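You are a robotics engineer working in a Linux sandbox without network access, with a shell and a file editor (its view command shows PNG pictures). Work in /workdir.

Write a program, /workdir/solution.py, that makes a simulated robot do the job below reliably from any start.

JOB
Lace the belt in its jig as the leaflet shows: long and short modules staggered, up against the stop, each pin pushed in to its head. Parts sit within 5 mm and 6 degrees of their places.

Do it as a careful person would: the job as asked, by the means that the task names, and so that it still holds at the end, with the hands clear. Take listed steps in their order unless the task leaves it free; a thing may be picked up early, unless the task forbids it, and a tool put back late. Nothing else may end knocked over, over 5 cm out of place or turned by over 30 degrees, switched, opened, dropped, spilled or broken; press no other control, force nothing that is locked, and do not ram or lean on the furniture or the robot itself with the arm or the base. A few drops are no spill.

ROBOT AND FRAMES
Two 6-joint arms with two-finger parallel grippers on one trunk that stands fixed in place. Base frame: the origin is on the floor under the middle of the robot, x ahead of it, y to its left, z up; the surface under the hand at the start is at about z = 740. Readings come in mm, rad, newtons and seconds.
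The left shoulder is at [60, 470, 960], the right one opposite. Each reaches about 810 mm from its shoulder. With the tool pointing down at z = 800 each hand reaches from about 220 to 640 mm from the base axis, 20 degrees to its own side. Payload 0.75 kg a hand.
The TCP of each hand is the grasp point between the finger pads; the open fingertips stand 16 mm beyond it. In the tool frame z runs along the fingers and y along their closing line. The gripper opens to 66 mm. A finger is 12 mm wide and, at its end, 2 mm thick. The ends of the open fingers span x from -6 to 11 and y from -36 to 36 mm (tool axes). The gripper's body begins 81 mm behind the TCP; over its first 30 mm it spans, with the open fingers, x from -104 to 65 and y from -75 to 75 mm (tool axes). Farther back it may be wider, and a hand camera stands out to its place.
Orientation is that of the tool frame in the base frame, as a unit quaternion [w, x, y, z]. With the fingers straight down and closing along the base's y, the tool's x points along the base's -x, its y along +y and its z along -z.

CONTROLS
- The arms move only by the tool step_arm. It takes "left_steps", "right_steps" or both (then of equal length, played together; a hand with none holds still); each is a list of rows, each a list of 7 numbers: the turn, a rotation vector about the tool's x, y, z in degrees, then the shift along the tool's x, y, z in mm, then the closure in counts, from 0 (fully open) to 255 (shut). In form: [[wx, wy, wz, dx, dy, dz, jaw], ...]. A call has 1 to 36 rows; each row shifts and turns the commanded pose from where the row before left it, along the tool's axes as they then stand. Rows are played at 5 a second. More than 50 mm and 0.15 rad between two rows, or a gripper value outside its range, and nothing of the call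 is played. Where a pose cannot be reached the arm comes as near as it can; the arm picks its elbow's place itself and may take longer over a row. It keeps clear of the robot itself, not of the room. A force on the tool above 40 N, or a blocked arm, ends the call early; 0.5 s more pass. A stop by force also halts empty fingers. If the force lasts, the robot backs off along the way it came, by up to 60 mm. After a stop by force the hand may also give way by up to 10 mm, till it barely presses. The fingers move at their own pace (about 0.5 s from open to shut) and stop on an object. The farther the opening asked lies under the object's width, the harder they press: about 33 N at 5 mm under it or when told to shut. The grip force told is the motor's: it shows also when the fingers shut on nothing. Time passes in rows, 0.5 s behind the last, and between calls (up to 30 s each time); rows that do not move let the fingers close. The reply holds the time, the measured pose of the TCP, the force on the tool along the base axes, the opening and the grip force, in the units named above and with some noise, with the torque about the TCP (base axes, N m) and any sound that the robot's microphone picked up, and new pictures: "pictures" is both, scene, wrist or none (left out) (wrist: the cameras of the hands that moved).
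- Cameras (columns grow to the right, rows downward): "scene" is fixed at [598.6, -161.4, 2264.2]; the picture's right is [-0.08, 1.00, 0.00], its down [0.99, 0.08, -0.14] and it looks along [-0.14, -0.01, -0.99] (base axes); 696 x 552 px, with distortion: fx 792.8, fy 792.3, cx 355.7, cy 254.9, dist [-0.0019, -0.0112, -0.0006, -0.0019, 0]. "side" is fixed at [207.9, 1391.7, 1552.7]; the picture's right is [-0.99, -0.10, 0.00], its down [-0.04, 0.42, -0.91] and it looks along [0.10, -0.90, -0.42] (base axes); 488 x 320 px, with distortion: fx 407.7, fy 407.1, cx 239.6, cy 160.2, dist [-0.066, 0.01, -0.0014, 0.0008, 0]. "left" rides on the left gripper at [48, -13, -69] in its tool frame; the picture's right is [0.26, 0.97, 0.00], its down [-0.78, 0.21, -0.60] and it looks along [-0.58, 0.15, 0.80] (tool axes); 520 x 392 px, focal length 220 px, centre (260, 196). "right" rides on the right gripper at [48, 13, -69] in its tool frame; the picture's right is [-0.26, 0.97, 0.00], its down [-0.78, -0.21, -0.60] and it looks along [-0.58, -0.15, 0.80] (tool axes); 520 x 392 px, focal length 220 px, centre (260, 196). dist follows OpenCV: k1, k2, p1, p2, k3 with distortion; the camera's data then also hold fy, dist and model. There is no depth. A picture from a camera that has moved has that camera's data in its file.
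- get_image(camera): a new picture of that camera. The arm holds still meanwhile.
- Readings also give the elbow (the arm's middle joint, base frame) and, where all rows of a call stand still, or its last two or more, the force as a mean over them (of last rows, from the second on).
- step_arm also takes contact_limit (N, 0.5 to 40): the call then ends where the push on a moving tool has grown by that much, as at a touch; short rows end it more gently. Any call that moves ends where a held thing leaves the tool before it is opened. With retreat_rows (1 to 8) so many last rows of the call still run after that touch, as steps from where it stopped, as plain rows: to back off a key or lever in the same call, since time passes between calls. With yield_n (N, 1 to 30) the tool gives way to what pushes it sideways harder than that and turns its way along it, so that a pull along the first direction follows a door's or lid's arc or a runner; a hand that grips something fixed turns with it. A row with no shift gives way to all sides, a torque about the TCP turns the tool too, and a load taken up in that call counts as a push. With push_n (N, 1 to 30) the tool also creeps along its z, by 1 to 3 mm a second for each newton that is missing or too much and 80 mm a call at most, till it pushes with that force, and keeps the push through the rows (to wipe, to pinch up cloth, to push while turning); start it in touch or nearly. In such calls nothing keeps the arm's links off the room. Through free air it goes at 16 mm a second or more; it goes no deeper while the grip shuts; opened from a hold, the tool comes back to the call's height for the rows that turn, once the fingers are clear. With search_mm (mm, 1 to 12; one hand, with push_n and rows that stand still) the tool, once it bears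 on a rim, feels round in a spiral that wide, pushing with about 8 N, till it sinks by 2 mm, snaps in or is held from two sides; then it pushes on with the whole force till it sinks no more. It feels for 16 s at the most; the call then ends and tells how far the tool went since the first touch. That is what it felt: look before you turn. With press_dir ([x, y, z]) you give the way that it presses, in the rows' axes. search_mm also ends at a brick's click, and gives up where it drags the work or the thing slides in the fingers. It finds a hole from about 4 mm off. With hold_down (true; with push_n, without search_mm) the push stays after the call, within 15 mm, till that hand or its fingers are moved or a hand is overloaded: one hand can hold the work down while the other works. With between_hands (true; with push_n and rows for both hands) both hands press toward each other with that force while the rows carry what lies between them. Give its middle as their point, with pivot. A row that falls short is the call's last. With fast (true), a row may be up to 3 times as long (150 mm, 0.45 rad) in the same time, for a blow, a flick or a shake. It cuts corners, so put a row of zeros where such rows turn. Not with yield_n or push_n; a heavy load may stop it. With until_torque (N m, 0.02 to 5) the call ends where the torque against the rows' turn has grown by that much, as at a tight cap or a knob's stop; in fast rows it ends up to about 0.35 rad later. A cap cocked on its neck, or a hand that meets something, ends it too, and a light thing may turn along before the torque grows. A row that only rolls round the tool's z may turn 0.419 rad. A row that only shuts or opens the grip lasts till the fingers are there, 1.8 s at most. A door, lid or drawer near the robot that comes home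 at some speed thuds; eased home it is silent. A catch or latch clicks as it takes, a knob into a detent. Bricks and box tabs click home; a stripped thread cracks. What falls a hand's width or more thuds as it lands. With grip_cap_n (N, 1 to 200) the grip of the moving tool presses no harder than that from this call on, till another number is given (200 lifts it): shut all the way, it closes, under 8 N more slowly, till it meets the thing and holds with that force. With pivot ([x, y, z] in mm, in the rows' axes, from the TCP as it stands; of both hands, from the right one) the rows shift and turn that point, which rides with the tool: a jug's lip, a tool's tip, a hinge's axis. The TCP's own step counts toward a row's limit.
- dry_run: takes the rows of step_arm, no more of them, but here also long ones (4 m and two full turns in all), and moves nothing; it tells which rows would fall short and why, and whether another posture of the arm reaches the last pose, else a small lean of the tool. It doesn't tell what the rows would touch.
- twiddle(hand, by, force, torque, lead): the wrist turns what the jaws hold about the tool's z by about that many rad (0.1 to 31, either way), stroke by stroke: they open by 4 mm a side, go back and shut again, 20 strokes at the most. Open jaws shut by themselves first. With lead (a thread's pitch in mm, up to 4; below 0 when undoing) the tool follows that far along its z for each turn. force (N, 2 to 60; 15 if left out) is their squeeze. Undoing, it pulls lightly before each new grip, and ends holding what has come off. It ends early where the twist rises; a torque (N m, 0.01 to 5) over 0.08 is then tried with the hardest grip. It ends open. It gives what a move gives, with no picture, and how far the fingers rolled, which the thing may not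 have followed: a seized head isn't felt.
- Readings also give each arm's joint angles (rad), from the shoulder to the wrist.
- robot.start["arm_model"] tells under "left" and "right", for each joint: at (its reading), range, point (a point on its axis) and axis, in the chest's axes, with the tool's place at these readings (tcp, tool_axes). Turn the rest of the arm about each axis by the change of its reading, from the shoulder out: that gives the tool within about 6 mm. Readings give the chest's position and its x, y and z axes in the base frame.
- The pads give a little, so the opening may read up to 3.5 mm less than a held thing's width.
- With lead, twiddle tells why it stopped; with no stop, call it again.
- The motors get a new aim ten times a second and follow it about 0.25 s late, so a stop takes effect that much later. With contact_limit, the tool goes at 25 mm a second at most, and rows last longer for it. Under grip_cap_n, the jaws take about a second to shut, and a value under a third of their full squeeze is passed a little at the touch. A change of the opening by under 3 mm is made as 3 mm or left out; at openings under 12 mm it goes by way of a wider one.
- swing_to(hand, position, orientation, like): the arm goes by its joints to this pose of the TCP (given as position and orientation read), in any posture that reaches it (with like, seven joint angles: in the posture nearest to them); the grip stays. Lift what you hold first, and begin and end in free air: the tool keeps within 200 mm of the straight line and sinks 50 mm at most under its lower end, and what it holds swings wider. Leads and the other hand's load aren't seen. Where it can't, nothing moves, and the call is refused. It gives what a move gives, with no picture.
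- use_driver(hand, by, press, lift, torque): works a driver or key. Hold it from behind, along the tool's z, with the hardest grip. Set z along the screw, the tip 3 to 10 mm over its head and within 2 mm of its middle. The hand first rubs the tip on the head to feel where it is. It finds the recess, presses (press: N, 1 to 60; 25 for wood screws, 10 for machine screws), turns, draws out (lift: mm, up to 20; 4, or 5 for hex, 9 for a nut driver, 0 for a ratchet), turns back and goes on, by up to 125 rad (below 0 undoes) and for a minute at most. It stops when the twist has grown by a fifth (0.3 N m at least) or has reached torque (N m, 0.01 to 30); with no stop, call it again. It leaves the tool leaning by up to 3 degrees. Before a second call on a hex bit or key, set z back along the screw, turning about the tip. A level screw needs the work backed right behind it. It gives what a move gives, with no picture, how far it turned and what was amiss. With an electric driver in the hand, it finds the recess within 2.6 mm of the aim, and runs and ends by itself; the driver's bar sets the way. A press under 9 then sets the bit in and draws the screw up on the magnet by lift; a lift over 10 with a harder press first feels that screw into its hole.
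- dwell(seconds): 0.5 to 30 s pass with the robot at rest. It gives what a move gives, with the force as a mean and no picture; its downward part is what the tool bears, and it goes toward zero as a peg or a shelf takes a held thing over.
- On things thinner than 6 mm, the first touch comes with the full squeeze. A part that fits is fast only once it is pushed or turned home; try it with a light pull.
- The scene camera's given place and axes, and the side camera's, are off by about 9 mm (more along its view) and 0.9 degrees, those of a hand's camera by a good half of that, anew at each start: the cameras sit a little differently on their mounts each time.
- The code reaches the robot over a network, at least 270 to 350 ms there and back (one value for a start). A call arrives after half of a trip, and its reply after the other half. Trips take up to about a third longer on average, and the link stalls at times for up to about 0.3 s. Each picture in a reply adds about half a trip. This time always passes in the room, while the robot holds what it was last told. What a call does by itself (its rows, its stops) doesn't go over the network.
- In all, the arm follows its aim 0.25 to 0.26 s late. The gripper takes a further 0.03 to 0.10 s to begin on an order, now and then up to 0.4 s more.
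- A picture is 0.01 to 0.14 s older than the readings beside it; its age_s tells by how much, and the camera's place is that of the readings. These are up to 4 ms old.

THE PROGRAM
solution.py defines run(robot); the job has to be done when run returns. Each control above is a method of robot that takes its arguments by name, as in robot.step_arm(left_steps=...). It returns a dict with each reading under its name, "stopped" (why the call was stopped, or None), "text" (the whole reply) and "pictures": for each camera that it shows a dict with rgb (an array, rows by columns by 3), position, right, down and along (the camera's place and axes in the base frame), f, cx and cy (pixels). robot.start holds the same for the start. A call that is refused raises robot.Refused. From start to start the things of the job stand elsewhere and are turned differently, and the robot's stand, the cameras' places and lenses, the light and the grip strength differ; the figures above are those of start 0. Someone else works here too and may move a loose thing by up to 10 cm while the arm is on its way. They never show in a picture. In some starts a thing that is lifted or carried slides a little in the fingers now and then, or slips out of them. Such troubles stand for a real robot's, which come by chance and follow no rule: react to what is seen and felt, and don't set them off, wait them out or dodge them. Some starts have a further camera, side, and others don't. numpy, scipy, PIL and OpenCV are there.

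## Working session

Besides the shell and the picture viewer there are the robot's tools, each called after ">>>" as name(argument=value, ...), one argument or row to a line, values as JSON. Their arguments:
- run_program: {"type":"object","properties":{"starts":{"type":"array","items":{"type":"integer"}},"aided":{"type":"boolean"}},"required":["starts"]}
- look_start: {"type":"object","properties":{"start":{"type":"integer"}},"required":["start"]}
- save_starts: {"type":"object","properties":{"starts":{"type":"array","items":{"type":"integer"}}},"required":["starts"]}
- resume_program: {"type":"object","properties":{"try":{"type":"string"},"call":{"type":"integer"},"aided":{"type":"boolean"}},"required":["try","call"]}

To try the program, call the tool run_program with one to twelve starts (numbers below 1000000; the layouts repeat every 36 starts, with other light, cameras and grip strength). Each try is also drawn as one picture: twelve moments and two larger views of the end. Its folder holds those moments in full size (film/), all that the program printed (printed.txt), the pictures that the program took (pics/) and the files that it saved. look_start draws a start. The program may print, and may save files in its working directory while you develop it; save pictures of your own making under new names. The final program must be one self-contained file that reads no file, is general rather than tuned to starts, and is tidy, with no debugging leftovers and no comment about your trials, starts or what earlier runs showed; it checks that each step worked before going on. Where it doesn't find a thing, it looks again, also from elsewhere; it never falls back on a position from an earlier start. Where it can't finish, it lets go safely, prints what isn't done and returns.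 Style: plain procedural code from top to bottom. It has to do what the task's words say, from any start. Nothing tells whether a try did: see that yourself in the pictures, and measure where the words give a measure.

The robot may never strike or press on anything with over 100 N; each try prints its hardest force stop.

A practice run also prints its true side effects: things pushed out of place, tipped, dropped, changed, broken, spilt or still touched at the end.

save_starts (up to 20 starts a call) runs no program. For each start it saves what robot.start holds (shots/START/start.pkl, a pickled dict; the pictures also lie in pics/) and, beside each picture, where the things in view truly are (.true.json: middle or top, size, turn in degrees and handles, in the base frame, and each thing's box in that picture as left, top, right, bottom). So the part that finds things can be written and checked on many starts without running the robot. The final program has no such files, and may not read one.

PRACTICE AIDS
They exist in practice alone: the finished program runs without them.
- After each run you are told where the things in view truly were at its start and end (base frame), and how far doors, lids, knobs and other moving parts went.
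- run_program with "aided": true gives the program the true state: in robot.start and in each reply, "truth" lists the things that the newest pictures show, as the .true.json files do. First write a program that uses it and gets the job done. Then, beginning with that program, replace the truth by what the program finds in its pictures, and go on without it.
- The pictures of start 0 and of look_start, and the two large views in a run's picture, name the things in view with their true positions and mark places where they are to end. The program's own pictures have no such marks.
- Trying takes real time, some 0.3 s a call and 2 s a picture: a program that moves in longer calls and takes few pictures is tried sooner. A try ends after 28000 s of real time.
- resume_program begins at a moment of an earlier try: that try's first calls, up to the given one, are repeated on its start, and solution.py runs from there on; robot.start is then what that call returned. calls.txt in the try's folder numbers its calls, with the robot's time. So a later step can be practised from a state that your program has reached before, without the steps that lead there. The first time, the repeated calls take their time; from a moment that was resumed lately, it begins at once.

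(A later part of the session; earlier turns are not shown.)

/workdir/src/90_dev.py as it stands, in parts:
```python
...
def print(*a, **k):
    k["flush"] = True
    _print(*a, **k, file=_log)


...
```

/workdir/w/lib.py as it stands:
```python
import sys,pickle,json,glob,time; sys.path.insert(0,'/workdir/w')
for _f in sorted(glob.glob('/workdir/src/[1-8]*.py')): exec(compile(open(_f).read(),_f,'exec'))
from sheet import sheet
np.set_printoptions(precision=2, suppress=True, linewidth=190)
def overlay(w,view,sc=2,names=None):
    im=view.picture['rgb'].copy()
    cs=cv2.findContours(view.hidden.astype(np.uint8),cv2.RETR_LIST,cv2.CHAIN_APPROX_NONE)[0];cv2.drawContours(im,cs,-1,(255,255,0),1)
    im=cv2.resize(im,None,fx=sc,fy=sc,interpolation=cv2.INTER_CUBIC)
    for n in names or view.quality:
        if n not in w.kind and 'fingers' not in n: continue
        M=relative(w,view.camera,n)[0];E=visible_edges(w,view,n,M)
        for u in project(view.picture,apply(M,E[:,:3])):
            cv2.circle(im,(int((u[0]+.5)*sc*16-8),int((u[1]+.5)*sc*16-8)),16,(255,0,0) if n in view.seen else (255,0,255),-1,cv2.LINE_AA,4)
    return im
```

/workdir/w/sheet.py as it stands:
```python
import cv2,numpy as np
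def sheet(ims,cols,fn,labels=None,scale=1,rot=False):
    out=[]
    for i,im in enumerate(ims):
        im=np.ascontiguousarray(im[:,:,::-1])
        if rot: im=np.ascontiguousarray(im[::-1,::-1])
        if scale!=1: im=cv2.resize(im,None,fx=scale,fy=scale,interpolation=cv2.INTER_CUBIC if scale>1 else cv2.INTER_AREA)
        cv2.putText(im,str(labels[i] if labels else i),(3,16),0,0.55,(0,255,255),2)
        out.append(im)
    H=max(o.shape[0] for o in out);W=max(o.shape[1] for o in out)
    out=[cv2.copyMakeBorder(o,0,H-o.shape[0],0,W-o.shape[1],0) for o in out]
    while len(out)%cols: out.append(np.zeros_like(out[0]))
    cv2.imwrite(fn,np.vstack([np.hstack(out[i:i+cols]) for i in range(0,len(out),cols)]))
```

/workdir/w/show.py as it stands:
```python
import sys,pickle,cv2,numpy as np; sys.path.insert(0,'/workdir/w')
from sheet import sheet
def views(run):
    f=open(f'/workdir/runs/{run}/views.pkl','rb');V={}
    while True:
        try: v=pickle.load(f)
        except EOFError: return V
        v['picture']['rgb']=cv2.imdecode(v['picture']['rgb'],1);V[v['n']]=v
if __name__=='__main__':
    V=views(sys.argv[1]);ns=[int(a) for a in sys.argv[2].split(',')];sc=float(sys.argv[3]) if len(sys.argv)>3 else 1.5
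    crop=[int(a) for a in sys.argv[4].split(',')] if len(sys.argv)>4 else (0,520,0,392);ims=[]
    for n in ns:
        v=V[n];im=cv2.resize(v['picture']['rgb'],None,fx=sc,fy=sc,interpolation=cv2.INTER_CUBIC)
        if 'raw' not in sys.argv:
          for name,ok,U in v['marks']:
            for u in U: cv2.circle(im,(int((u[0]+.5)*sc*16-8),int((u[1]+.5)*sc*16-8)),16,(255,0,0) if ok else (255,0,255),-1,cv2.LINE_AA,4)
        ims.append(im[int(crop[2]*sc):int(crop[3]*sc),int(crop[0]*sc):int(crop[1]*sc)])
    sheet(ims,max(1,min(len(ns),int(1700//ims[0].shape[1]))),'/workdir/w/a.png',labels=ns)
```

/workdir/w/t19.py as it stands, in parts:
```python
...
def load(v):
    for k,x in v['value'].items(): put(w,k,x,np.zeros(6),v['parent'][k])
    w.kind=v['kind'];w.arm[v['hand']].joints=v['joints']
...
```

>>> run_program(
  starts=[1,4],
  aided=true,
)

```text
start 1: the program ran to its end; ended at 1076 s after 496 calls; force stops 0; side effects: none; picture: runs/026_start1/film.png
truly, at the start (base frame, mm): long belt module middle [270.0, 239.0, 747.0], turned -94.0 degrees; short belt module middle [303.0, 122.0, 747.0], turned -103.0 degrees; long belt module middle [269.0, 5.0, 747.0], turned -93.0 degrees; short belt module middle [394.0, 299.0, 747.0], turned 70.0 degrees; hinge pin middle [289.0, -504.0, 759.0], turned -58.0 degrees; long belt module middle [379.0, 110.0, 747.0], turned 89.0 degrees; short belt module middle [365.0, -31.0, 747.0], turned 33.0 degrees; hinge pin middle [321.0, -484.0, 759.0], turned -58.0 degrees; long belt module middle [509.0, 319.0, 747.0], turned -69.0 degrees; short belt module middle [451.0, 155.0, 747.0], turned -83.0 degrees; hinge pin middle [353.0, -464.0, 759.0], turned -58.0 degrees; long belt module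 middle [476.0, 10.0, 747.0], turned -77.0 degrees; short belt module middle [624.0, 132.0, 747.0], turned 98.0 degrees; hinge pin middle [385.0, -444.0, 759.0], turned -58.0 degrees; belt leaflet middle [688.0, -194.0, 873.0], turned -99.0 degrees
truly, at the end (base frame, mm): long belt module middle [380.0, -121.0, 774.0], turned -72.0 degrees; short belt module middle [464.0, -124.0, 765.0], turned -90.0 degrees; long belt module middle [503.0, -149.0, 765.0], turned 90.0 degrees; short belt module middle [394.0, 299.0, 747.0], turned 70.0 degrees; hinge pin middle [289.0, -504.0, 759.0], turned -58.0 degrees; long belt module middle [389.0, 197.0, 747.0], turned 87.0 degrees; short belt module middle [504.0, -224.0, 765.0], turned -89.0 degrees; hinge pin middle [321.0, -484.0, 759.0], turned -58.0 degrees; long belt module middle [509.0, 319.0, 747.0], turned -69.0 degrees; short belt module middle [451.0, 155.0, 747.0], turned -83.0 degrees; hinge pin middle [353.0, -464.0, 759.0], turned -58.0 degrees; long belt module middle [465.0, -199.0, 765.0], turned 91.0 degrees; short belt module middle [624.0, 132.0, 747.0], turned 98.0 degrees; hinge pin middle [484.0, -176.0, 764.0], turned -89.0 degrees; belt leaflet middle [688.0, -194.0, 873.0], turned -99.0 degrees; pin rest middle [335.0, -472.0, 750.0], turned -58.0 degrees
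NOTES
  c43 DROP long 1 (-14, -150) [([383.0, -81.0, 775.0], 103.0, 17)]
  c43 MISHAP test drop
  c50 MISHAP long 1 lies otherwise than expected
  c89 DROP short 3 (2, -150) [([380.0, -115.0, 772.0], 89.0, 18)]
  c89 MISHAP test drop
  c91 drag short 3 [ 385.5 -103.4  740. ]
  c97 MISHAP short 3 lies otherwise than expected
  c158 MISHAP the right arm cannot reach a pose on its way
  c204 DROP long 4 (-35, -170) [([358.0, -53.0, 764.0], -70.0, 20)]
  c204 MISHAP test drop
  c211 MISHAP long 4 lies otherwise than expected
  c308 LAG 38.2 to go
  c344 MISHAP long 3 lies otherwise than expected
  c380 MISHAP the fingers do not get down beside long 5
  c394 MISHAP the fingers do not get down beside long 5
  c409 MISHAP the fingers do not get down beside long 5
  c423 MISHAP the fingers do not get down beside long 5
  c438 MISHAP the fingers do not get down beside long 5
  c453 MISHAP the fingers do not get down beside long 5
  c468 MISHAP the fingers do not get down beside long 5
  c490 DROP long 5 (14, -150) [([380.0, -121.0, 774.0], -72.0, 10)]
  c490 MISHAP test drop
  c496 MISHAP long 5 lies otherwise than expected
  c496 MISHAP long 5 lies otherwise than expected
  24
OUTS {0: [104.2, 87.6, 42.0, 3.8]}
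END calls 496 pics 114 real 561s cpu 80s laid 4 laced 1 zero [-22.9  -6.9   6.4  32.4  -7.  -78.1] [-17.3  15.3 -31.2  11.8  25.9   1.4]

start 4: the program ran to its end; ended at 1450 s after 574 calls; force stops 0; side effects: none; picture: runs/026_start4/film.png
truly, at the start (base frame, mm): long belt module middle [279.0, 277.0, 747.0], turned -21.0 degrees; short belt module middle [280.0, 133.0, 747.0], turned -106.0 degrees; long belt module middle [277.0, -8.0, 747.0], turned -123.0 degrees; short belt module middle [376.0, 221.0, 747.0], turned -91.0 degrees; hinge pin middle [374.0, -397.0, 759.0], turned -99.0 degrees; long belt module middle [375.0, 95.0, 747.0], turned -99.0 degrees; short belt module middle [395.0, -9.0, 747.0], turned -98.0 degrees; hinge pin middle [412.0, -402.0, 759.0], turned -99.0 degrees; long belt module middle [447.0, 227.0, 747.0], turned -90.0 degrees; short belt module middle [472.0, 118.0, 747.0], turned -93.0 degrees; hinge pin middle [449.0, -408.0, 759.0], turned -99.0 degrees; long belt module middle [509.0, 3.0, 747.0], turned 79.0 degrees; short belt module middle [625.0, 139.0, 747.0], turned 9.0 degrees; hinge pin middle [487.0, -414.0, 759.0], turned -99.0 degrees
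truly, at the end (base frame, mm): long belt module middle [279.0, 277.0, 747.0], turned -21.0 degrees; short belt module middle [466.0, -124.0, 765.0], turned -90.0 degrees; long belt module middle [504.0, -149.0, 765.0], turned 90.0 degrees; short belt module middle [429.0, -226.0, 765.0], turned -91.0 degrees; hinge pin middle [374.0, -397.0, 759.0], turned -99.0 degrees; long belt module middle [467.0, -200.0, 765.0], turned -90.0 degrees; short belt module middle [504.0, -224.0, 765.0], turned 90.0 degrees; hinge pin middle [412.0, -402.0, 759.0], turned -99.0 degrees; long belt module middle [447.0, 227.0, 747.0], turned -90.0 degrees; short belt module middle [394.0, -30.0, 747.0], turned 16.0 degrees; hinge pin middle [449.0, -408.0, 759.0], turned -99.0 degrees; long belt module middle [429.0, -149.0, 765.0], turned -90.0 degrees; short belt module middle [625.0, 139.0, 747.0], turned 9.0 degrees; hinge pin middle [485.0, -178.0, 764.0], turned -90.0 degrees; pin rest middle [430.0, -402.0, 750.0], turned -99.0 degrees; belt leaflet middle [733.0, -200.0, 873.0], turned -103.0 degrees
NOTES
  c38 DROP long 2 (-14, -150) [([378.0, -66.0, 768.0], -75.0, 25)]
  c38 MISHAP test drop
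  c45 MISHAP long 2 lies otherwise than expected
  c114 DROP short 1 (2, -150) [([377.0, -114.0, 773.0], -92.0, 18)]
  c114 MISHAP test drop
  c121 MISHAP short 1 lies otherwise than expected
  c181 MISHAP the right arm cannot reach a pose on its way
  c251 DROP long 1 (-35, -170) [([368.0, -51.0, 764.0], -80.0, 20)]
  c251 MISHAP test drop
  c258 MISHAP long 1 lies otherwise than expected
  c410 DROP long 4 (14, -150) [([378.0, -115.0, 774.0], 102.0, 11)]
  c410 MISHAP test drop
  c416 MISHAP long 4 lies otherwise than expected
  c484 DROP short 2 (-16, -170) []
  c484 MISHAP test drop
  c491 MISHAP short 2 is not where it was
  c524 search ['short'] missing [1] {'short 2': [619.0, 138.0], 'short 3': [371.0, 219.0]}
  17
OUTS {0: [106.6, 51.6, 3.8]}
END calls 574 pics 134 real 787s cpu 128s laid 6 laced 1 zero [ 16.8   8.1  -9.8 -45.   27.8 -14.7] [ -9.9  -3.3   6.8  29.4  16.  -34.1]
```

```bash
cd /workdir && awk '/c344/{f=1} f{print; n++} n>34{exit}' runs/026_start1/log.txt | cut -c1-200; awk '/DROP short 2/{f=1} f{print; n++} n>8{exit}' runs/026_start4/log.txt | cut -c1-200
```

```text
  look 82 c344 l locate/approach long 3 at [ 395.   194.2  740. ] -93.3 slope -0.0 o=20.1 | l3=98
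Mishap: long 3 lies otherwise than expected.
== lay (2, 0) call 345 t=835.5 cpu=71
  take left long 5 [ 277.   236.4  740. ] -94 half 180 tip [  6.2 -21.3   3.5] tilt 10 close 0
  look 83 c349 l locate/approach long 5 at [ 276.6  236.6  740. ] -94.0 slope -0.0 o=20.1 | l5=100 l3=100
  look 84 c351 l locate/approach long 5 at [ 276.6  236.8  740. ] -93.7 slope -0.1 o=20.1 | l5=100 l3=100 l2=100
  look 85 c353 l locate/approach long 5 at [ 276.6  236.7  740. ] -93.7 slope -0.1 o=20.1 | l5=100 l3=100
  look 86 c357 l check_load/take long 5 in jig [-336.6 -260.9   27.2    0.4   -0.   176.4] hand [21.5 -6.2 23.7] o=10.6 | l5=100 l3=100
  look 87 c359 l check_load/bring_near long 5 in jig [-221.9 -275.7    5.1    0.    -0.  -119.3] hand [21.5 -6.2 23.7] o=10.6 | l5=94
  look 88 c363 l locate/release long 5 at [ 261.7  119.   740. ] 151.0 slope 0.0 o=19.8 | l5=98 s1=65
  take right long 5 [ 261.7  119.   740. ] 151 half 180 tip [  6.2 -21.3   3.5] tilt 10 close 0
  look 89 c370 r locate/approach long 5 at [ 261.8  120.2  740. ] 150.7 slope 0.0 o=20.1 | l5=100
  look 90 c372 r locate/approach long 5 at [ 262.   120.7  740. ] 150.7 slope 0.0 o=20.1 | l5=99
  look 91 c374 r locate/approach long 5 at [ 262.1  121.   740. ] 150.7 slope 0.0 o=20.1 | l5=99
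Mishap: the fingers do not get down beside long 5.
== lay (2, 0) call 381 t=916.0 cpu=75
  take right long 5 [ 262.1  121.   740. ] 151 half 180 tip [  6.2 -21.3   3.5] tilt 10 close 0
  look 92 c385 r locate/approach long 5 at [ 262.   120.8  740. ] 150.7 slope 0.0 o=20.1 | l5=100
  look 93 c387 r locate/approach long 5 at [ 262.2  121.1  740. ] 150.7 slope 0.0 o=20.1 | l5=99
  look 94 c389 r locate/approach long 5 at [ 262.3  121.4  740. ] 150.7 slope 0.0 o=20.1 | l5=98
Mishap: the fingers do not get down beside long 5.
== lay (2, 0) call 395 t=934.6 cpu=75
  take right long 5 [ 262.3  121.4  740. ] 151 half 180 tip [  6.2 -21.3   3.5] tilt 10 close 0
  look 95 c399 r locate/approach long 5 at [ 262.1  121.3  740. ] 150.8 slope 0.0 o=20.1 | l5=100
  look 96 c401 r locate/approach long 5 at [ 262.1  121.5  740. ] 150.7 slope 0.0 o=20.1 | l5=100
  look 97 c403 r locate/approach long 5 at [ 262.2  121.7  740. ] 150.7 slope 0.0 o=20.1 | l5=100
Mishap: the fingers do not get down beside long 5.
== lay (2, 0) call 410 t=954.8 cpu=76
  take right long 5 [ 262.2  121.7  740. ] 151 half 180 tip [  6.2 -21.3   3.5] tilt 10 close 0
  look 98 c414 r locate/approach long 5 at [ 262.1  121.4  740. ] 150.8 slope 0.0 o=20.1 | l5=100
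  look 99 c416 r locate/approach long 5 at [ 262.2  121.5  740. ] 150.8 slope 0.0 o=20.1 | l5=99
  look 100 c418 r locate/approach long 5 at [ 262.2  121.6  740. ] 150.8 slope 0.0 o=20.1 | l5=99
Mishap: the fingers do not get down beside long 5.
== lay (2, 0) call 424 t=973.4 cpu=76
  take right long 5 [ 262.2  121.6  740. ] 151 half 180 tip [  6.2 -21.3   3.5] tilt 10 close 0
  DROP short 2 (-16, -170) []
Mishap: test drop.
== lay (2, 1) call 486 t=1163.2 cpu=79
  take right short 2 [355.6 -85.5 740. ] -82 half 0 tip [-14.3  -0.    2.5] tilt 10 close -90
  spot short 2 False [355.6 -85.5 740.    0.    0.  -82. ]
  look 120 c491 r locate/approach short 2 at [355.6 -85.5 740. ] -82.0 slope 0.0 o=65.9 | s2!19 jig=100 l4=100 s4=100 l2=100
Mishap: short 2 is not where it was.
== lay (2, 1) call 491 t=0 cpu=84
  search ['short'] missing [1] {'short 2': [619.0, 138.0], 'short 3': [371.0, 219.0]}
```

```bash
cd /workdir && python w/show.py 026_start4 120 1.5 && cat > w/p11.py <<'E'
exec(open('/workdir/w/lib.py').read())
M=pickle.load(open(f'runs/{sys.argv[1]}/moves.pkl','rb'))
np.set_printoptions(precision=1)
for c,hand,fr,goals,j,dr,touch,speed,F in M:
    if int(sys.argv[2])<=c<=int(sys.argv[3]): print(c,hand[0],'goal',np.array2string(goals[-1],precision=2),'way',(goals[-1]-(goals[-2] if len(goals)>1 else fr))*1e3,'miss',(j-goals[-1])*1e3,'drift',dr[:,0]*1e3,F)
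E
python w/p11.py 026_start1 366 395
```

```text
368 r goal [ 1.27  0.91  0.91 -0.07  1.16 -2.87] way [ 156.   128.6 -156.    -3.7    6.5 -368.9] miss [ 0.9  7.9 -9.  -3.3  1.7 -2. ] drift [-0.9 -0.3  1.4 -1.   2.9 -1.4] [0.8, 3.4, 0.5]
371 r goal [ 1.27  0.96  0.93 -0.07  1.09 -2.86] way [  1.1  48.4  27.    1.9 -73.9  14. ] miss [ 3.1  2.4  1.6  1.8 -1.7  5.2] drift [0. 0. 0. 0. 0. 0.] [-0.3, 1.2, 0.0]
373 r goal [ 1.27  1.    0.93 -0.07  1.06 -2.86] way [ -3.1  28.8  -1.4  -2.5 -27.1  -4.9] miss [-3.6 -0.8  1.   1.6 -1.6 -3.2] drift [-1.6 -1.3 -0.8 -0.9  0.9 -2.7] [1.6, 3.5, -0.4]
375 r goal [ 1.27  0.99  0.93 -0.06  1.06 -2.87] way [ 0.   0.   0.   8.5  0.4 -6. ] miss [-0.1 -0.7  1.4 -0.4 -0.3 -0.6] drift [-0.3 -1.  -1.2 -1.5  1.4 -1.6] [1.7, 3.4, -0.8]
376 r goal [ 1.27  1.03  0.92 -0.07  1.03 -2.86] way [  3.6  33.   -5.  -10.9 -26.   10.2] miss [-1.1 -7.5 -2.6 -1.   7.9 -3.2] drift [-0.3 -1.  -1.2 -1.4  1.5 -1.4] [-1.5, -4.5, 0.4]
377 r goal [ 1.27  1.03  0.92 -0.07  1.03 -2.86] way [ 0.   8.6  0.   4.4 -5.3  0.4] miss [ 0.1 -6.8 -0.3 -1.1 -1.5 -0. ] drift [ 0.   1.7 -0.4 -1.2 -0.3 -0.7] [0.9, -0.6, 1.3]
378 r goal [ 1.27  1.03  0.92 -0.07  1.03 -2.86] way [0.  6.9 0.  1.  1.6 0.2] miss [-0.1 -6.3 -0.4  0.  -1.5 -0.5] drift [ 0.   3.7 -0.4 -0.9  0.  -0.7] [0.1, -0.8, 0.5]
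379 r goal [ 1.27  1.03  0.92 -0.07  1.03 -2.86] way [0.  6.5 0.  0.4 2.  0.1] miss [-0.  -6.3  0.2 -0.4 -2.1 -0.2] drift [ 0.   5.4 -0.4 -0.9  0.3 -0.7] [-0.3, -1.0, 0.5]
380 r goal [ 1.27  1.03  0.92 -0.07  1.03 -2.86] way [0.  6.2 0.  0.5 1.9 0. ] miss [-0.  -6.2  0.  -0.  -1.8  1.2] drift [ 0.   7.  -0.4 -0.9  0.6 -0.7] [0.0, -1.3, 2.1]
381 r goal [ 1.27  0.92  0.88 -0.07  1.17 -2.87] way [  0.  -99.5 -36.8   2.4 136.2  -5.1] miss [  0.6  18.3 -10.3   0.4   1.1   2.6] drift [ 0.   8.6 -0.4 -0.9  0.9 -0.7] [1.9, 3.2, -0.8]
383 r goal [ 1.27  0.92  0.89 -0.07  1.17 -2.86] way [  0.4 -11.   21.9  -3.8 -15.   -0.8] miss [ 5.  16.9 -8.1 -6.8  3.7  7.3] drift [ 0.   8.6 -0.4 -0.9  0.9 -0.7] [1.1, 1.8, -0.4]
386 r goal [ 1.27  0.97  0.92 -0.07  1.09 -2.86] way [ -4.9  30.3  40.4   5.9 -78.6  -4.9] miss [ 0.3 -5.   7.7 -1.3 -6.7  0.4] drift [0. 0. 0. 0. 0. 0.] [0.2, 1.6, 0.4]
388 r goal [ 1.27  1.    0.92 -0.07  1.06 -2.86] way [ -0.5  35.2  -5.    0.9 -25.7   0.9] miss [-2.7  4.1 -6.1  2.4  1.4 -1.1] drift [-0.2  2.7 -4.   0.7  3.4 -0.2] [0.3, 0.3, 0.1]
390 r goal [ 1.27  1.03  0.92 -0.07  1.03 -2.86] way [  2.7  27.    4.   -3.3 -28.8   2.4] miss [-1.4 -5.6 -3.3 -0.3 17.1  1.6] drift [ 0.8  1.1 -1.8 -0.2  2.9  0.2] [0.4, -1.5, 1.1]
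391 r goal [ 1.27  1.03  0.92 -0.07  1.04 -2.86] way [  0.    7.    0.    4.8 -13.7  -5. ] miss [ 0.1 -6.7 -0.4 -4.7 14.   5. ] drift [ 1.3  3.  -0.9 -0.1 -0.3 -0.3] [-0.1, -2.4, 2.7]
392 r goal [ 1.27  1.03  0.92 -0.07  1.04 -2.86] way [  0.    6.8   0.    4.3 -13.6  -4.7] miss [-0.3 -6.7 -0.  -3.3 13.5  4.3] drift [ 1.3  4.9 -0.9  1.  -3.  -1.4] [0.2, -2.5, 3.0]
393 r goal [ 1.27  1.03  0.92 -0.07  1.04 -2.86] way [  0.    6.7   0.    4.1 -13.5  -5. ] miss [ 0.  -6.7  0.  -4.1 13.5  5. ] drift [ 1.3  6.7 -0.9  1.6 -5.4 -2.2] [0.5, -2.8, 3.7]
394 r goal [ 1.27  1.03  0.92 -0.07  1.04 -2.86] way [  0.    6.7   0.    4.1 -13.5  -5. ] miss [ 0.  -6.7  0.  -4.1 13.5  5. ] drift [ 1.3  8.4 -0.9  2.4 -7.5 -3. ] [-0.2, -2.8, 2.9]
395 r goal [ 1.27  0.92  0.88 -0.07  1.19 -2.86] way [  0.  -99.3 -37.6   2.5 136.8  -5.6] miss [ 3.4 11.   1.2 -3.7 10.   2.3] drift [ 1.3 10.  -0.9  3.1 -9.5 -3.8] [-1.3, -1.6, -0.3]
```

View /workdir/w/a.png

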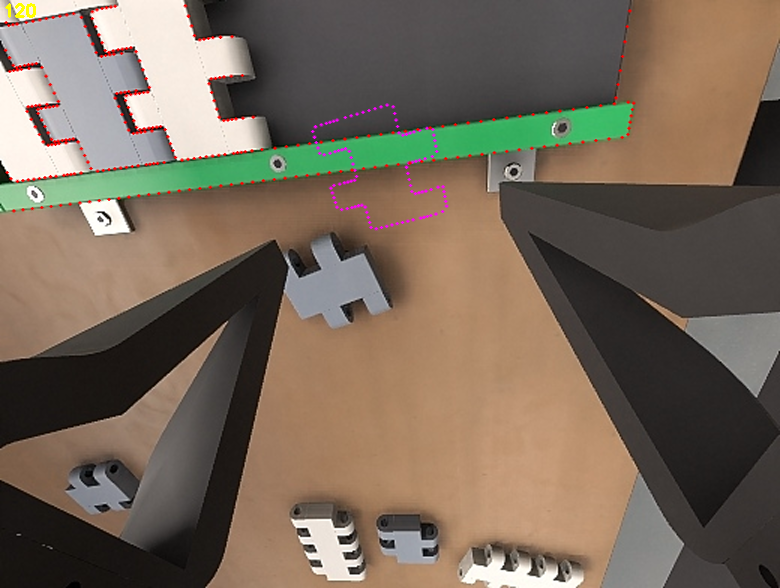

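```bash
cd /workdir && ls && wc -l src/*.py && cat build.sh && cat src/10_head.py src/60_move.py
```

```text
__pycache__
build.sh
pics
runs
shots
solution.py
src
start0
w
  112 src/10_head.py
  118 src/20_find.py
  181 src/30_edges.py
  247 src/40_filter.py
  192 src/50_search.py
  187 src/60_move.py
  218 src/70_handle.py
  447 src/80_job.py
  212 src/90_dev.py
 1914 total
#!/bin/bash
# usage: build.sh final | build.sh 'DEV.stop=...; ...'
cd /workdir
if [ "$1" = final ]; then cat src/[1-8]*.py > solution.py; else cat src/[1-9]*.py | python -c "import sys; print(sys.stdin.read().replace('#OPTIONS', sys.argv[1]))" "$1" > solution.py; fi
python -m py_compile solution.py && wc -l solution.py
"""Lace a modular belt in its jig: five staggered rows against the stop, joined by four pins.

A Kalman filter fed with edges from the hand cameras keeps the places of all parts together with
the errors of the arms and cameras. Modules are pinched by one knuckle and slid into the row
before; pins are threaded in from the open side and pushed home with the shut fingers.
Lengths are in mm; poses are 4x4 matrices in the base frame.
"""
from itertools import product
from types import SimpleNamespace

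import cv2
import numpy as np
from numpy.linalg import inv, norm
from scipy.ndimage import map_coordinates
from scipy.optimize import linprog
from scipy.spatial.transform import Rotation

TABLE = 740.0
BENCH = (150, 860, -960, 540)
HANDS = ("left", "right")
JOINTS = [0, 1, 3, 4, 5, 6]
ARM_LENGTH, HAND_LENGTH, ELBOW_OFFSET, FULL_OPENING = 606.0, 200.0, 0.196, 66.0

# Module frame: x along the hinges, y toward the stop, origin under the middle.
CELLS = {"long": 8, "short": 4}
CELL, KNUCKLE, BODY, HINGE, RADIUS, BORE, THICK = 12.5, 11.5, 11.4, 19.0, 7.0, 3.3, 14.0
ROWS, PITCH, BELT_WIDTH = 5, 38.0, 150.0
# Jig frame: origin on the plate in the corner of rail and stop, x along the stop, y into the stop.
JIG_WIDTH, JIG_LENGTH, JIG_HEIGHT, FENCE_WIDTH, FENCE_HEIGHT, BEVEL = 150.0, 263.5, 18.0, 12.0, 12.0, 0.25
# Pin frame: x from the point to the head, origin in the middle.
PIN_HALF, PIN_RADIUS, PIN_CONE, HEAD_RADIUS, HEAD_THICK, PIN_REST = 76.0, 3.0, 5.0, 5.0, 4.0, 18.8
# The fingers end at z = 16 of the tool frame; their tips span x = -3.1 to 6.7.
TIP_Z, TIP_BACK, TIP_FRONT = 16.0, -3.1, 6.7
# Boxes in the tool frame round the fingers' roots, their rail, the stalk behind, the camera and the wrist.
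GRIPPER = np.array([((-40, -70, -81), (16, 70, -46)), ((-42, -78, -125), (40, 78, -81)),
                    ((-104, -25, -125), (0, 25, -81)), ((0, -35, -125), (82, 35, -52)),
                    ((-55, -55, -260), (55, 55, -125))])
PINCH_OPENING, CARRY_HEIGHT, PIN_REACH, ATTEMPTS = 20.0, 46.0, 50.0, 10

# Per joint, in rad: the sag under the arm's weight and the dead band to either side of it (each with
# its growth per metre of reach), the scatter of where a move ends, and the error that changes with posture.
SAG = np.array([(0, -0.002, -0.010, 0, 0, 0), (0, -0.035, 0, 0, 0, 0)])
DEAD_BAND = np.array([(0.0052, 0.0023, 0.0068, 0.002, 0.0013, 0.0042), (0, 0.0185, 0, 0, 0, 0)])
SCATTER = np.array([0.002, 0.0015, 0.0022, 0.003, 0.003, 0.0035])
BEND_SPREAD = np.array([0.002, 0.003, 0.003, 0.005, 0.005, 0.005])

CHANNELS = ("module", "fence", "plate", "pin", "fingers")
# By how many pixels things look larger than they are, the spread of that, and of its change along them.
GLOW = {"module": (0.25, 0.2, 0.0), "pin": (-0.2, 0.6, 0.4)}
# How far a held thing may shift between two looks (mm and degrees, tool axes): creeping, sliding, nearly lost.
SLIDES = {"module": [(0.3, 0.03, 0.3, 0.05, 0.5, 0.05), (2, 0.5, 2, 1.5, 5, 1.5), (6, 1, 6, 3, 15, 3)],
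          "pin": [(0.25, 0.005, 0.25, 0.005, 0.6, 0.005), (2, 0.02, 2, 0.03, 5, 0.03), (6, 0.1, 6, 0.3, 15, 0.3)]}
EDGE_NOISE, GOOD_FIT, SURE_FIT = 0.35, 0.5, 0.8
TABLE_COLOUR = np.array([170.0, 130.0, 100.0], np.float32)


class Trouble(Exception):
    """A step did not work."""


# ---------------------------------------------------------------- poses

def pose(position=(0, 0, 0), rotation=np.eye(3)):
    matrix = np.eye(4)
    matrix[:3, :3], matrix[:3, 3] = rotation, position
    return matrix


def shift(x=0.0, y=0.0, z=0.0):
    return pose((x, y, z))


def turn(axis, degrees):
    return pose(rotation=Rotation.from_euler(axis, degrees, degrees=True).as_matrix())


def from_twist(twist):
    return pose(twist[:3], cv2.Rodrigues(np.array(twist[3:], float))[0])


def to_twist(matrix):
    return np.r_[matrix[:3, 3], Rotation.from_matrix(matrix[:3, :3]).as_rotvec()]


def adjoint(matrix):
    """Carries twists from a frame into the frame in which it is given."""
    result = np.kron(np.eye(2), matrix[:3, :3])
    result[:3, 3:] = np.cross(matrix[:3, 3], matrix[:3, :3].T).T
    return result


def amounts(x, y, z, about_x, about_y, about_z):
    """A twist from three lengths and three angles in degrees."""
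    return np.r_[x, y, z, np.radians([about_x, about_y, about_z])]


def apply(matrix, points):
    return np.asarray(points, float) @ matrix[:3, :3].T + matrix[:3, 3]


def heading(matrix):
    return np.degrees(np.arctan2(matrix[1, 0], matrix[0, 0]))


def lying(x, y, z, degrees):
    return shift(x, y, z) @ turn("z", degrees)


def wrap(degrees, period=360.0):
    return (degrees + period / 2) % period - period / 2


# ---------------------------------------------------------------- moving

def joints_for(w, hand, tool, margin=0.03):
    """The readings at which the tool truly has this pose, or None if the arm cannot take it."""
    arm = w.arm[hand]
    joints = inverse(arm, tool)
    if joints is None:
        return None
    joints = joints - joint_errors(w, hand)
    inside = (joints > arm.limits[:, 0] + margin).all() and (joints < arm.limits[:, 1] - margin).all()
    return joints if inside and joints[2] > 0.38 + margin and joints[4] > 0.15 + margin else None


def touches(tool, points, margin):
    """Whether any of the points comes within margin of the gripper's body."""
    local = apply(inv(tool), points)
    return any(((local > low - margin) & (local < high + margin)).all(1).any() for low, high in GRIPPER)


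def near_leaflet(w, tool, margin):
    return "jig" in w.kind and touches(inv(where(w, "jig")) @ tool, w.leaflet, margin)


def fingers_touch(tool, opening, points):
    x, y, z = apply(inv(tool), points).T
    up, out = TIP_Z - z, np.abs(y) - opening / 2
    return ((up > -1) & (up < 70) & (out > -1) & (out < 3 + 0.42 * up)
            & (x > TIP_BACK - 1.5 - 0.36 * up) & (x < TIP_FRONT + 1.5 + 0.2 * up)).any()


def slack(arm, joints):
    """How far the command has to lead these joints at rest, and the dead band to either side of that."""
    reach = np.array([1.0, norm(forward(arm, joints)[0][:2, 3] - arm.shoulder[:2]) / 1000])
    return reach @ SAG + arm.drift, reach @ DEAD_BAND


def play_rows(w, hand, commands):
    """Send joint commands as rows of step_arm, splitting those that would step too far."""
    arm, poses = w.arm[hand], [w.arm[hand].command]
    for joints in commands:
        origin = poses[-1]
        step = to_twist(inv(origin) @ forward(arm, joints)[0])
        parts = 1 + int(max(norm(step[:3]) / 46, norm(step[3:]) / 0.14))
        poses += [origin @ from_twist(step * part / parts) for part in range(1, parts + 1)]
    for first in range(0, len(poses) - 1, 36):
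        batch = poses[first:first + 37]
        steps = [to_twist(inv(before) @ after) for before, after in zip(batch, batch[1:])]
        rows = [[*np.degrees(step[3:]).tolist(), *step[:3].tolist(), arm.jaw] for step in steps]
        reply = w.robot.step_arm(**{hand + "_steps": rows}, pictures="none")
        take_readings(w, reply)
        arm.command = batch[-1]
        if reply["stopped"]:
            arm.command = forward(arm, arm.joints)[0]
            arm.drift, arm.drift_variance = np.zeros(6), SCATTER ** 2 + 0.003 ** 2
            raise Trouble(f"the {hand} arm was stopped ({reply['stopped']})")


def drive(w, hand, goals, speed=30.0, touching=False):
    """Go through joint readings, each joint led by its dead band, and leave the joints unstrained."""
    arm = w.arm[hand]
    start, commands = arm.joints, []
    for origin, goal in zip([start, *goals], goals):
        way = goal - origin
        length = max(norm(way[:3]) * 560, norm(way[3:5]) * 340, abs(way[3]) * 280 + abs(way[5]) * 280)
        shares = np.linspace(0, 1, int(length / speed) + 2)[1:]
        if goal is goals[-1] and length / len(shares) > 8:
            shares = np.r_[shares[:-1], 1 - np.array([0.4, 0.12]) / len(shares), 1]
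        sense, (lead, band) = np.sign(way) * (np.abs(way) > 0.0004), slack(arm, goal)
        commands += [origin + share * way + lead + sense * band for share in shares]
    play_rows(w, hand, commands + [commands[-1]] * 2 + [goals[-1] + lead])
    arm.drift_variance = arm.drift_variance + 0.0004 ** 2 + (0.006 * norm(goals[-1] - start)) ** 2
    if not touching:
        gain = np.abs(sense) * arm.drift_variance / (arm.drift_variance + SCATTER ** 2)
        arm.drift = np.clip(arm.drift + gain * np.clip(goals[-1] - arm.joints, -0.012, 0.012), -0.03, 0.03)
        arm.drift_variance = arm.drift_variance * (1 - gain)


def move(w, hand, tools, speed=30.0, touching=False):
    goals = [joints_for(w, hand, tool, 0.0) for tool in tools]
    if any(goal is None for goal in goals):
        raise Trouble(f"the {hand} arm cannot reach a pose on its way")
    drive(w, hand, goals, speed, touching)


def push_along(w, tools, way, most_lag):
    """Take the right hand through these poses one by one; False once it lags along the way by more than most_lag."""
    for tool in tools:
        move(w, "right", [tool], 4.0, touching=True)
        if (tool - where(w, "right"))[:3, 3] @ way > most_lag:
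            return False
    return True


def rise(w, hand, by, speed=15.0):
    """Move a hand straight up or down, or by the shoulder alone where that cannot be done."""
    goal = joints_for(w, hand, shift(z=by) @ where(w, hand), -0.02)
    drive(w, hand, [w.arm[hand].joints - np.eye(6)[1] * by / 600 if goal is None else goal], speed, touching=True)


def nudge(w, hand, point, target, tolerance):
    """One small move of a point that rides on the tool; the sticky joints take part only where it pays."""
    arm = w.arm[hand]
    tool, twists = forward(arm, arm.joints + joint_errors(w, hand))
    jac = adjoint(inv(tool @ point)) @ twists / tolerance[:, None]
    error = to_twist(inv(tool @ point) @ target) / tolerance
    options = []
    for big in product((False, True), repeat=3):
        use, step = np.r_[big, True, True, True], np.zeros(6)
        step[use] = np.linalg.solve(jac[:, use].T @ jac[:, use] + 100 * np.eye(use.sum()), jac[:, use].T @ error)
        options.append((norm(jac @ step - error) ** 2 + norm(jac * SCATTER * use) ** 2, step))
    drive(w, hand, [arm.joints + min(options, key=lambda option: option[0])[1]], 6.0)


def settle(w, hand, point, target, tolerance, tries=6):
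    """Nudge until the point is within tolerance of the target; returns the worst share of the tolerance."""
    for remaining in range(tries, -1, -1):
        worst = np.abs(to_twist(inv(where(w, hand) @ point) @ target) / tolerance).max()
        if worst <= 1 or not remaining:
            return worst
        nudge(w, hand, point, target, tolerance)


def raised(tool, height):
    return shift(z=max(height - tool[2, 3], 0.0)) @ tool


def lowest(w, hand, joints):
    """Height of the lowest of the fingertips and the corners of what they hold."""
    arm, points = w.arm[hand], [(0, 0, TIP_Z)]
    if arm.held:
        x, y = half_size(w.kind[arm.held])
        points += list(apply(w.value[arm.held], list(product((-x, x), (-y, y), (0,)))))
    return apply(forward(arm, joints + joint_errors(w, hand))[0], points)[:, 2].min()


def crossing(w, hand, start, end):
    """Joint readings on the way between two postures, lifted at the shoulder where the hand would dip."""
    floor, way = min(lowest(w, hand, start), lowest(w, hand, end)), []
    for joints in np.linspace(start, end, 2 + int(np.abs(end - start).max() / 0.4))[1:]:
        radius = norm(forward(w.arm[hand], joints)[0][:2, 3] - w.arm[hand].shoulder[:2])
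        way.append(joints - np.eye(6)[1] * max(floor - lowest(w, hand, joints), 0) / radius)
    return way


def travel(w, hand, tool, height):
    """Rise to a height, cross over by the joints, round the leaflet if need be, and sink to the pose."""
    arm = w.arm[hand]
    here, goal = where(w, hand), joints_for(w, hand, tool, 0.0)
    if goal is None:
        raise Trouble(f"the {hand} arm cannot reach a pose on its way")
    for back in (0, 60, 120, 180):
        ends = [raised(here, height), shift(x=-back) @ raised(here, height),
                shift(x=-back) @ raised(tool, height), raised(tool, height)]
        stops = [joints for joints in (arm.joints, *(joints_for(w, hand, end, 0.0) for end in ends), goal)
                 if joints is not None]
        path = np.vstack([np.linspace(a, b, 10) for a, b in zip(stops, stops[1:])])
        if not any(near_leaflet(w, forward(arm, joints + joint_errors(w, hand))[0], 8.0) for joints in path):
            break
    goals = [joints for a, b in zip(stops, stops[1:]) if norm(b - a) > 0.004 for joints in crossing(w, hand, a, b)]
    drive(w, hand, goals or [goal])


def set_opening(w, hand, opening):
    arm = w.arm[hand]
    arm.jaw = float(np.round(255 * (1 - opening / FULL_OPENING)))
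    take_readings(w, w.robot.step_arm(**{hand + "_steps": [[0, 0, 0, 0, 0, 0, arm.jaw]] * 2}, pictures="none"))


def take_command(w, hand):
    """Make the commanded pose a known one again; the hand must be in free air."""
    arm = w.arm[hand]
    arm.drift, arm.drift_variance = np.zeros(6), SCATTER ** 2
    arm.command = forward(arm, arm.joints + slack(arm, arm.joints)[0])[0]
    orientation = np.roll(Rotation.from_matrix(arm.command[:3, :3]).as_quat(), 1)
    take_readings(w, w.robot.swing_to(hand=hand, position=arm.command[:3, 3].tolist(), orientation=orientation.tolist(),
                                      like=np.insert(arm.joints, 2, 0.0).tolist()))


def park(w, hand, outward):
    """Put an arm aside, turned outward from straight ahead by so many degrees."""
    arm = w.arm[hand]
    azimuth = outward * np.sign(arm.shoulder[1])
    tool = lying(*arm.shoulder[:2], TABLE + 190, azimuth) @ shift(x=290) @ turn("y", 180)
    if norm(where(w, hand)[:2, 3] - tool[:2, 3]) > 40:
        travel(w, hand, tool, max(where(w, hand)[2, 3], TABLE + 130))
```

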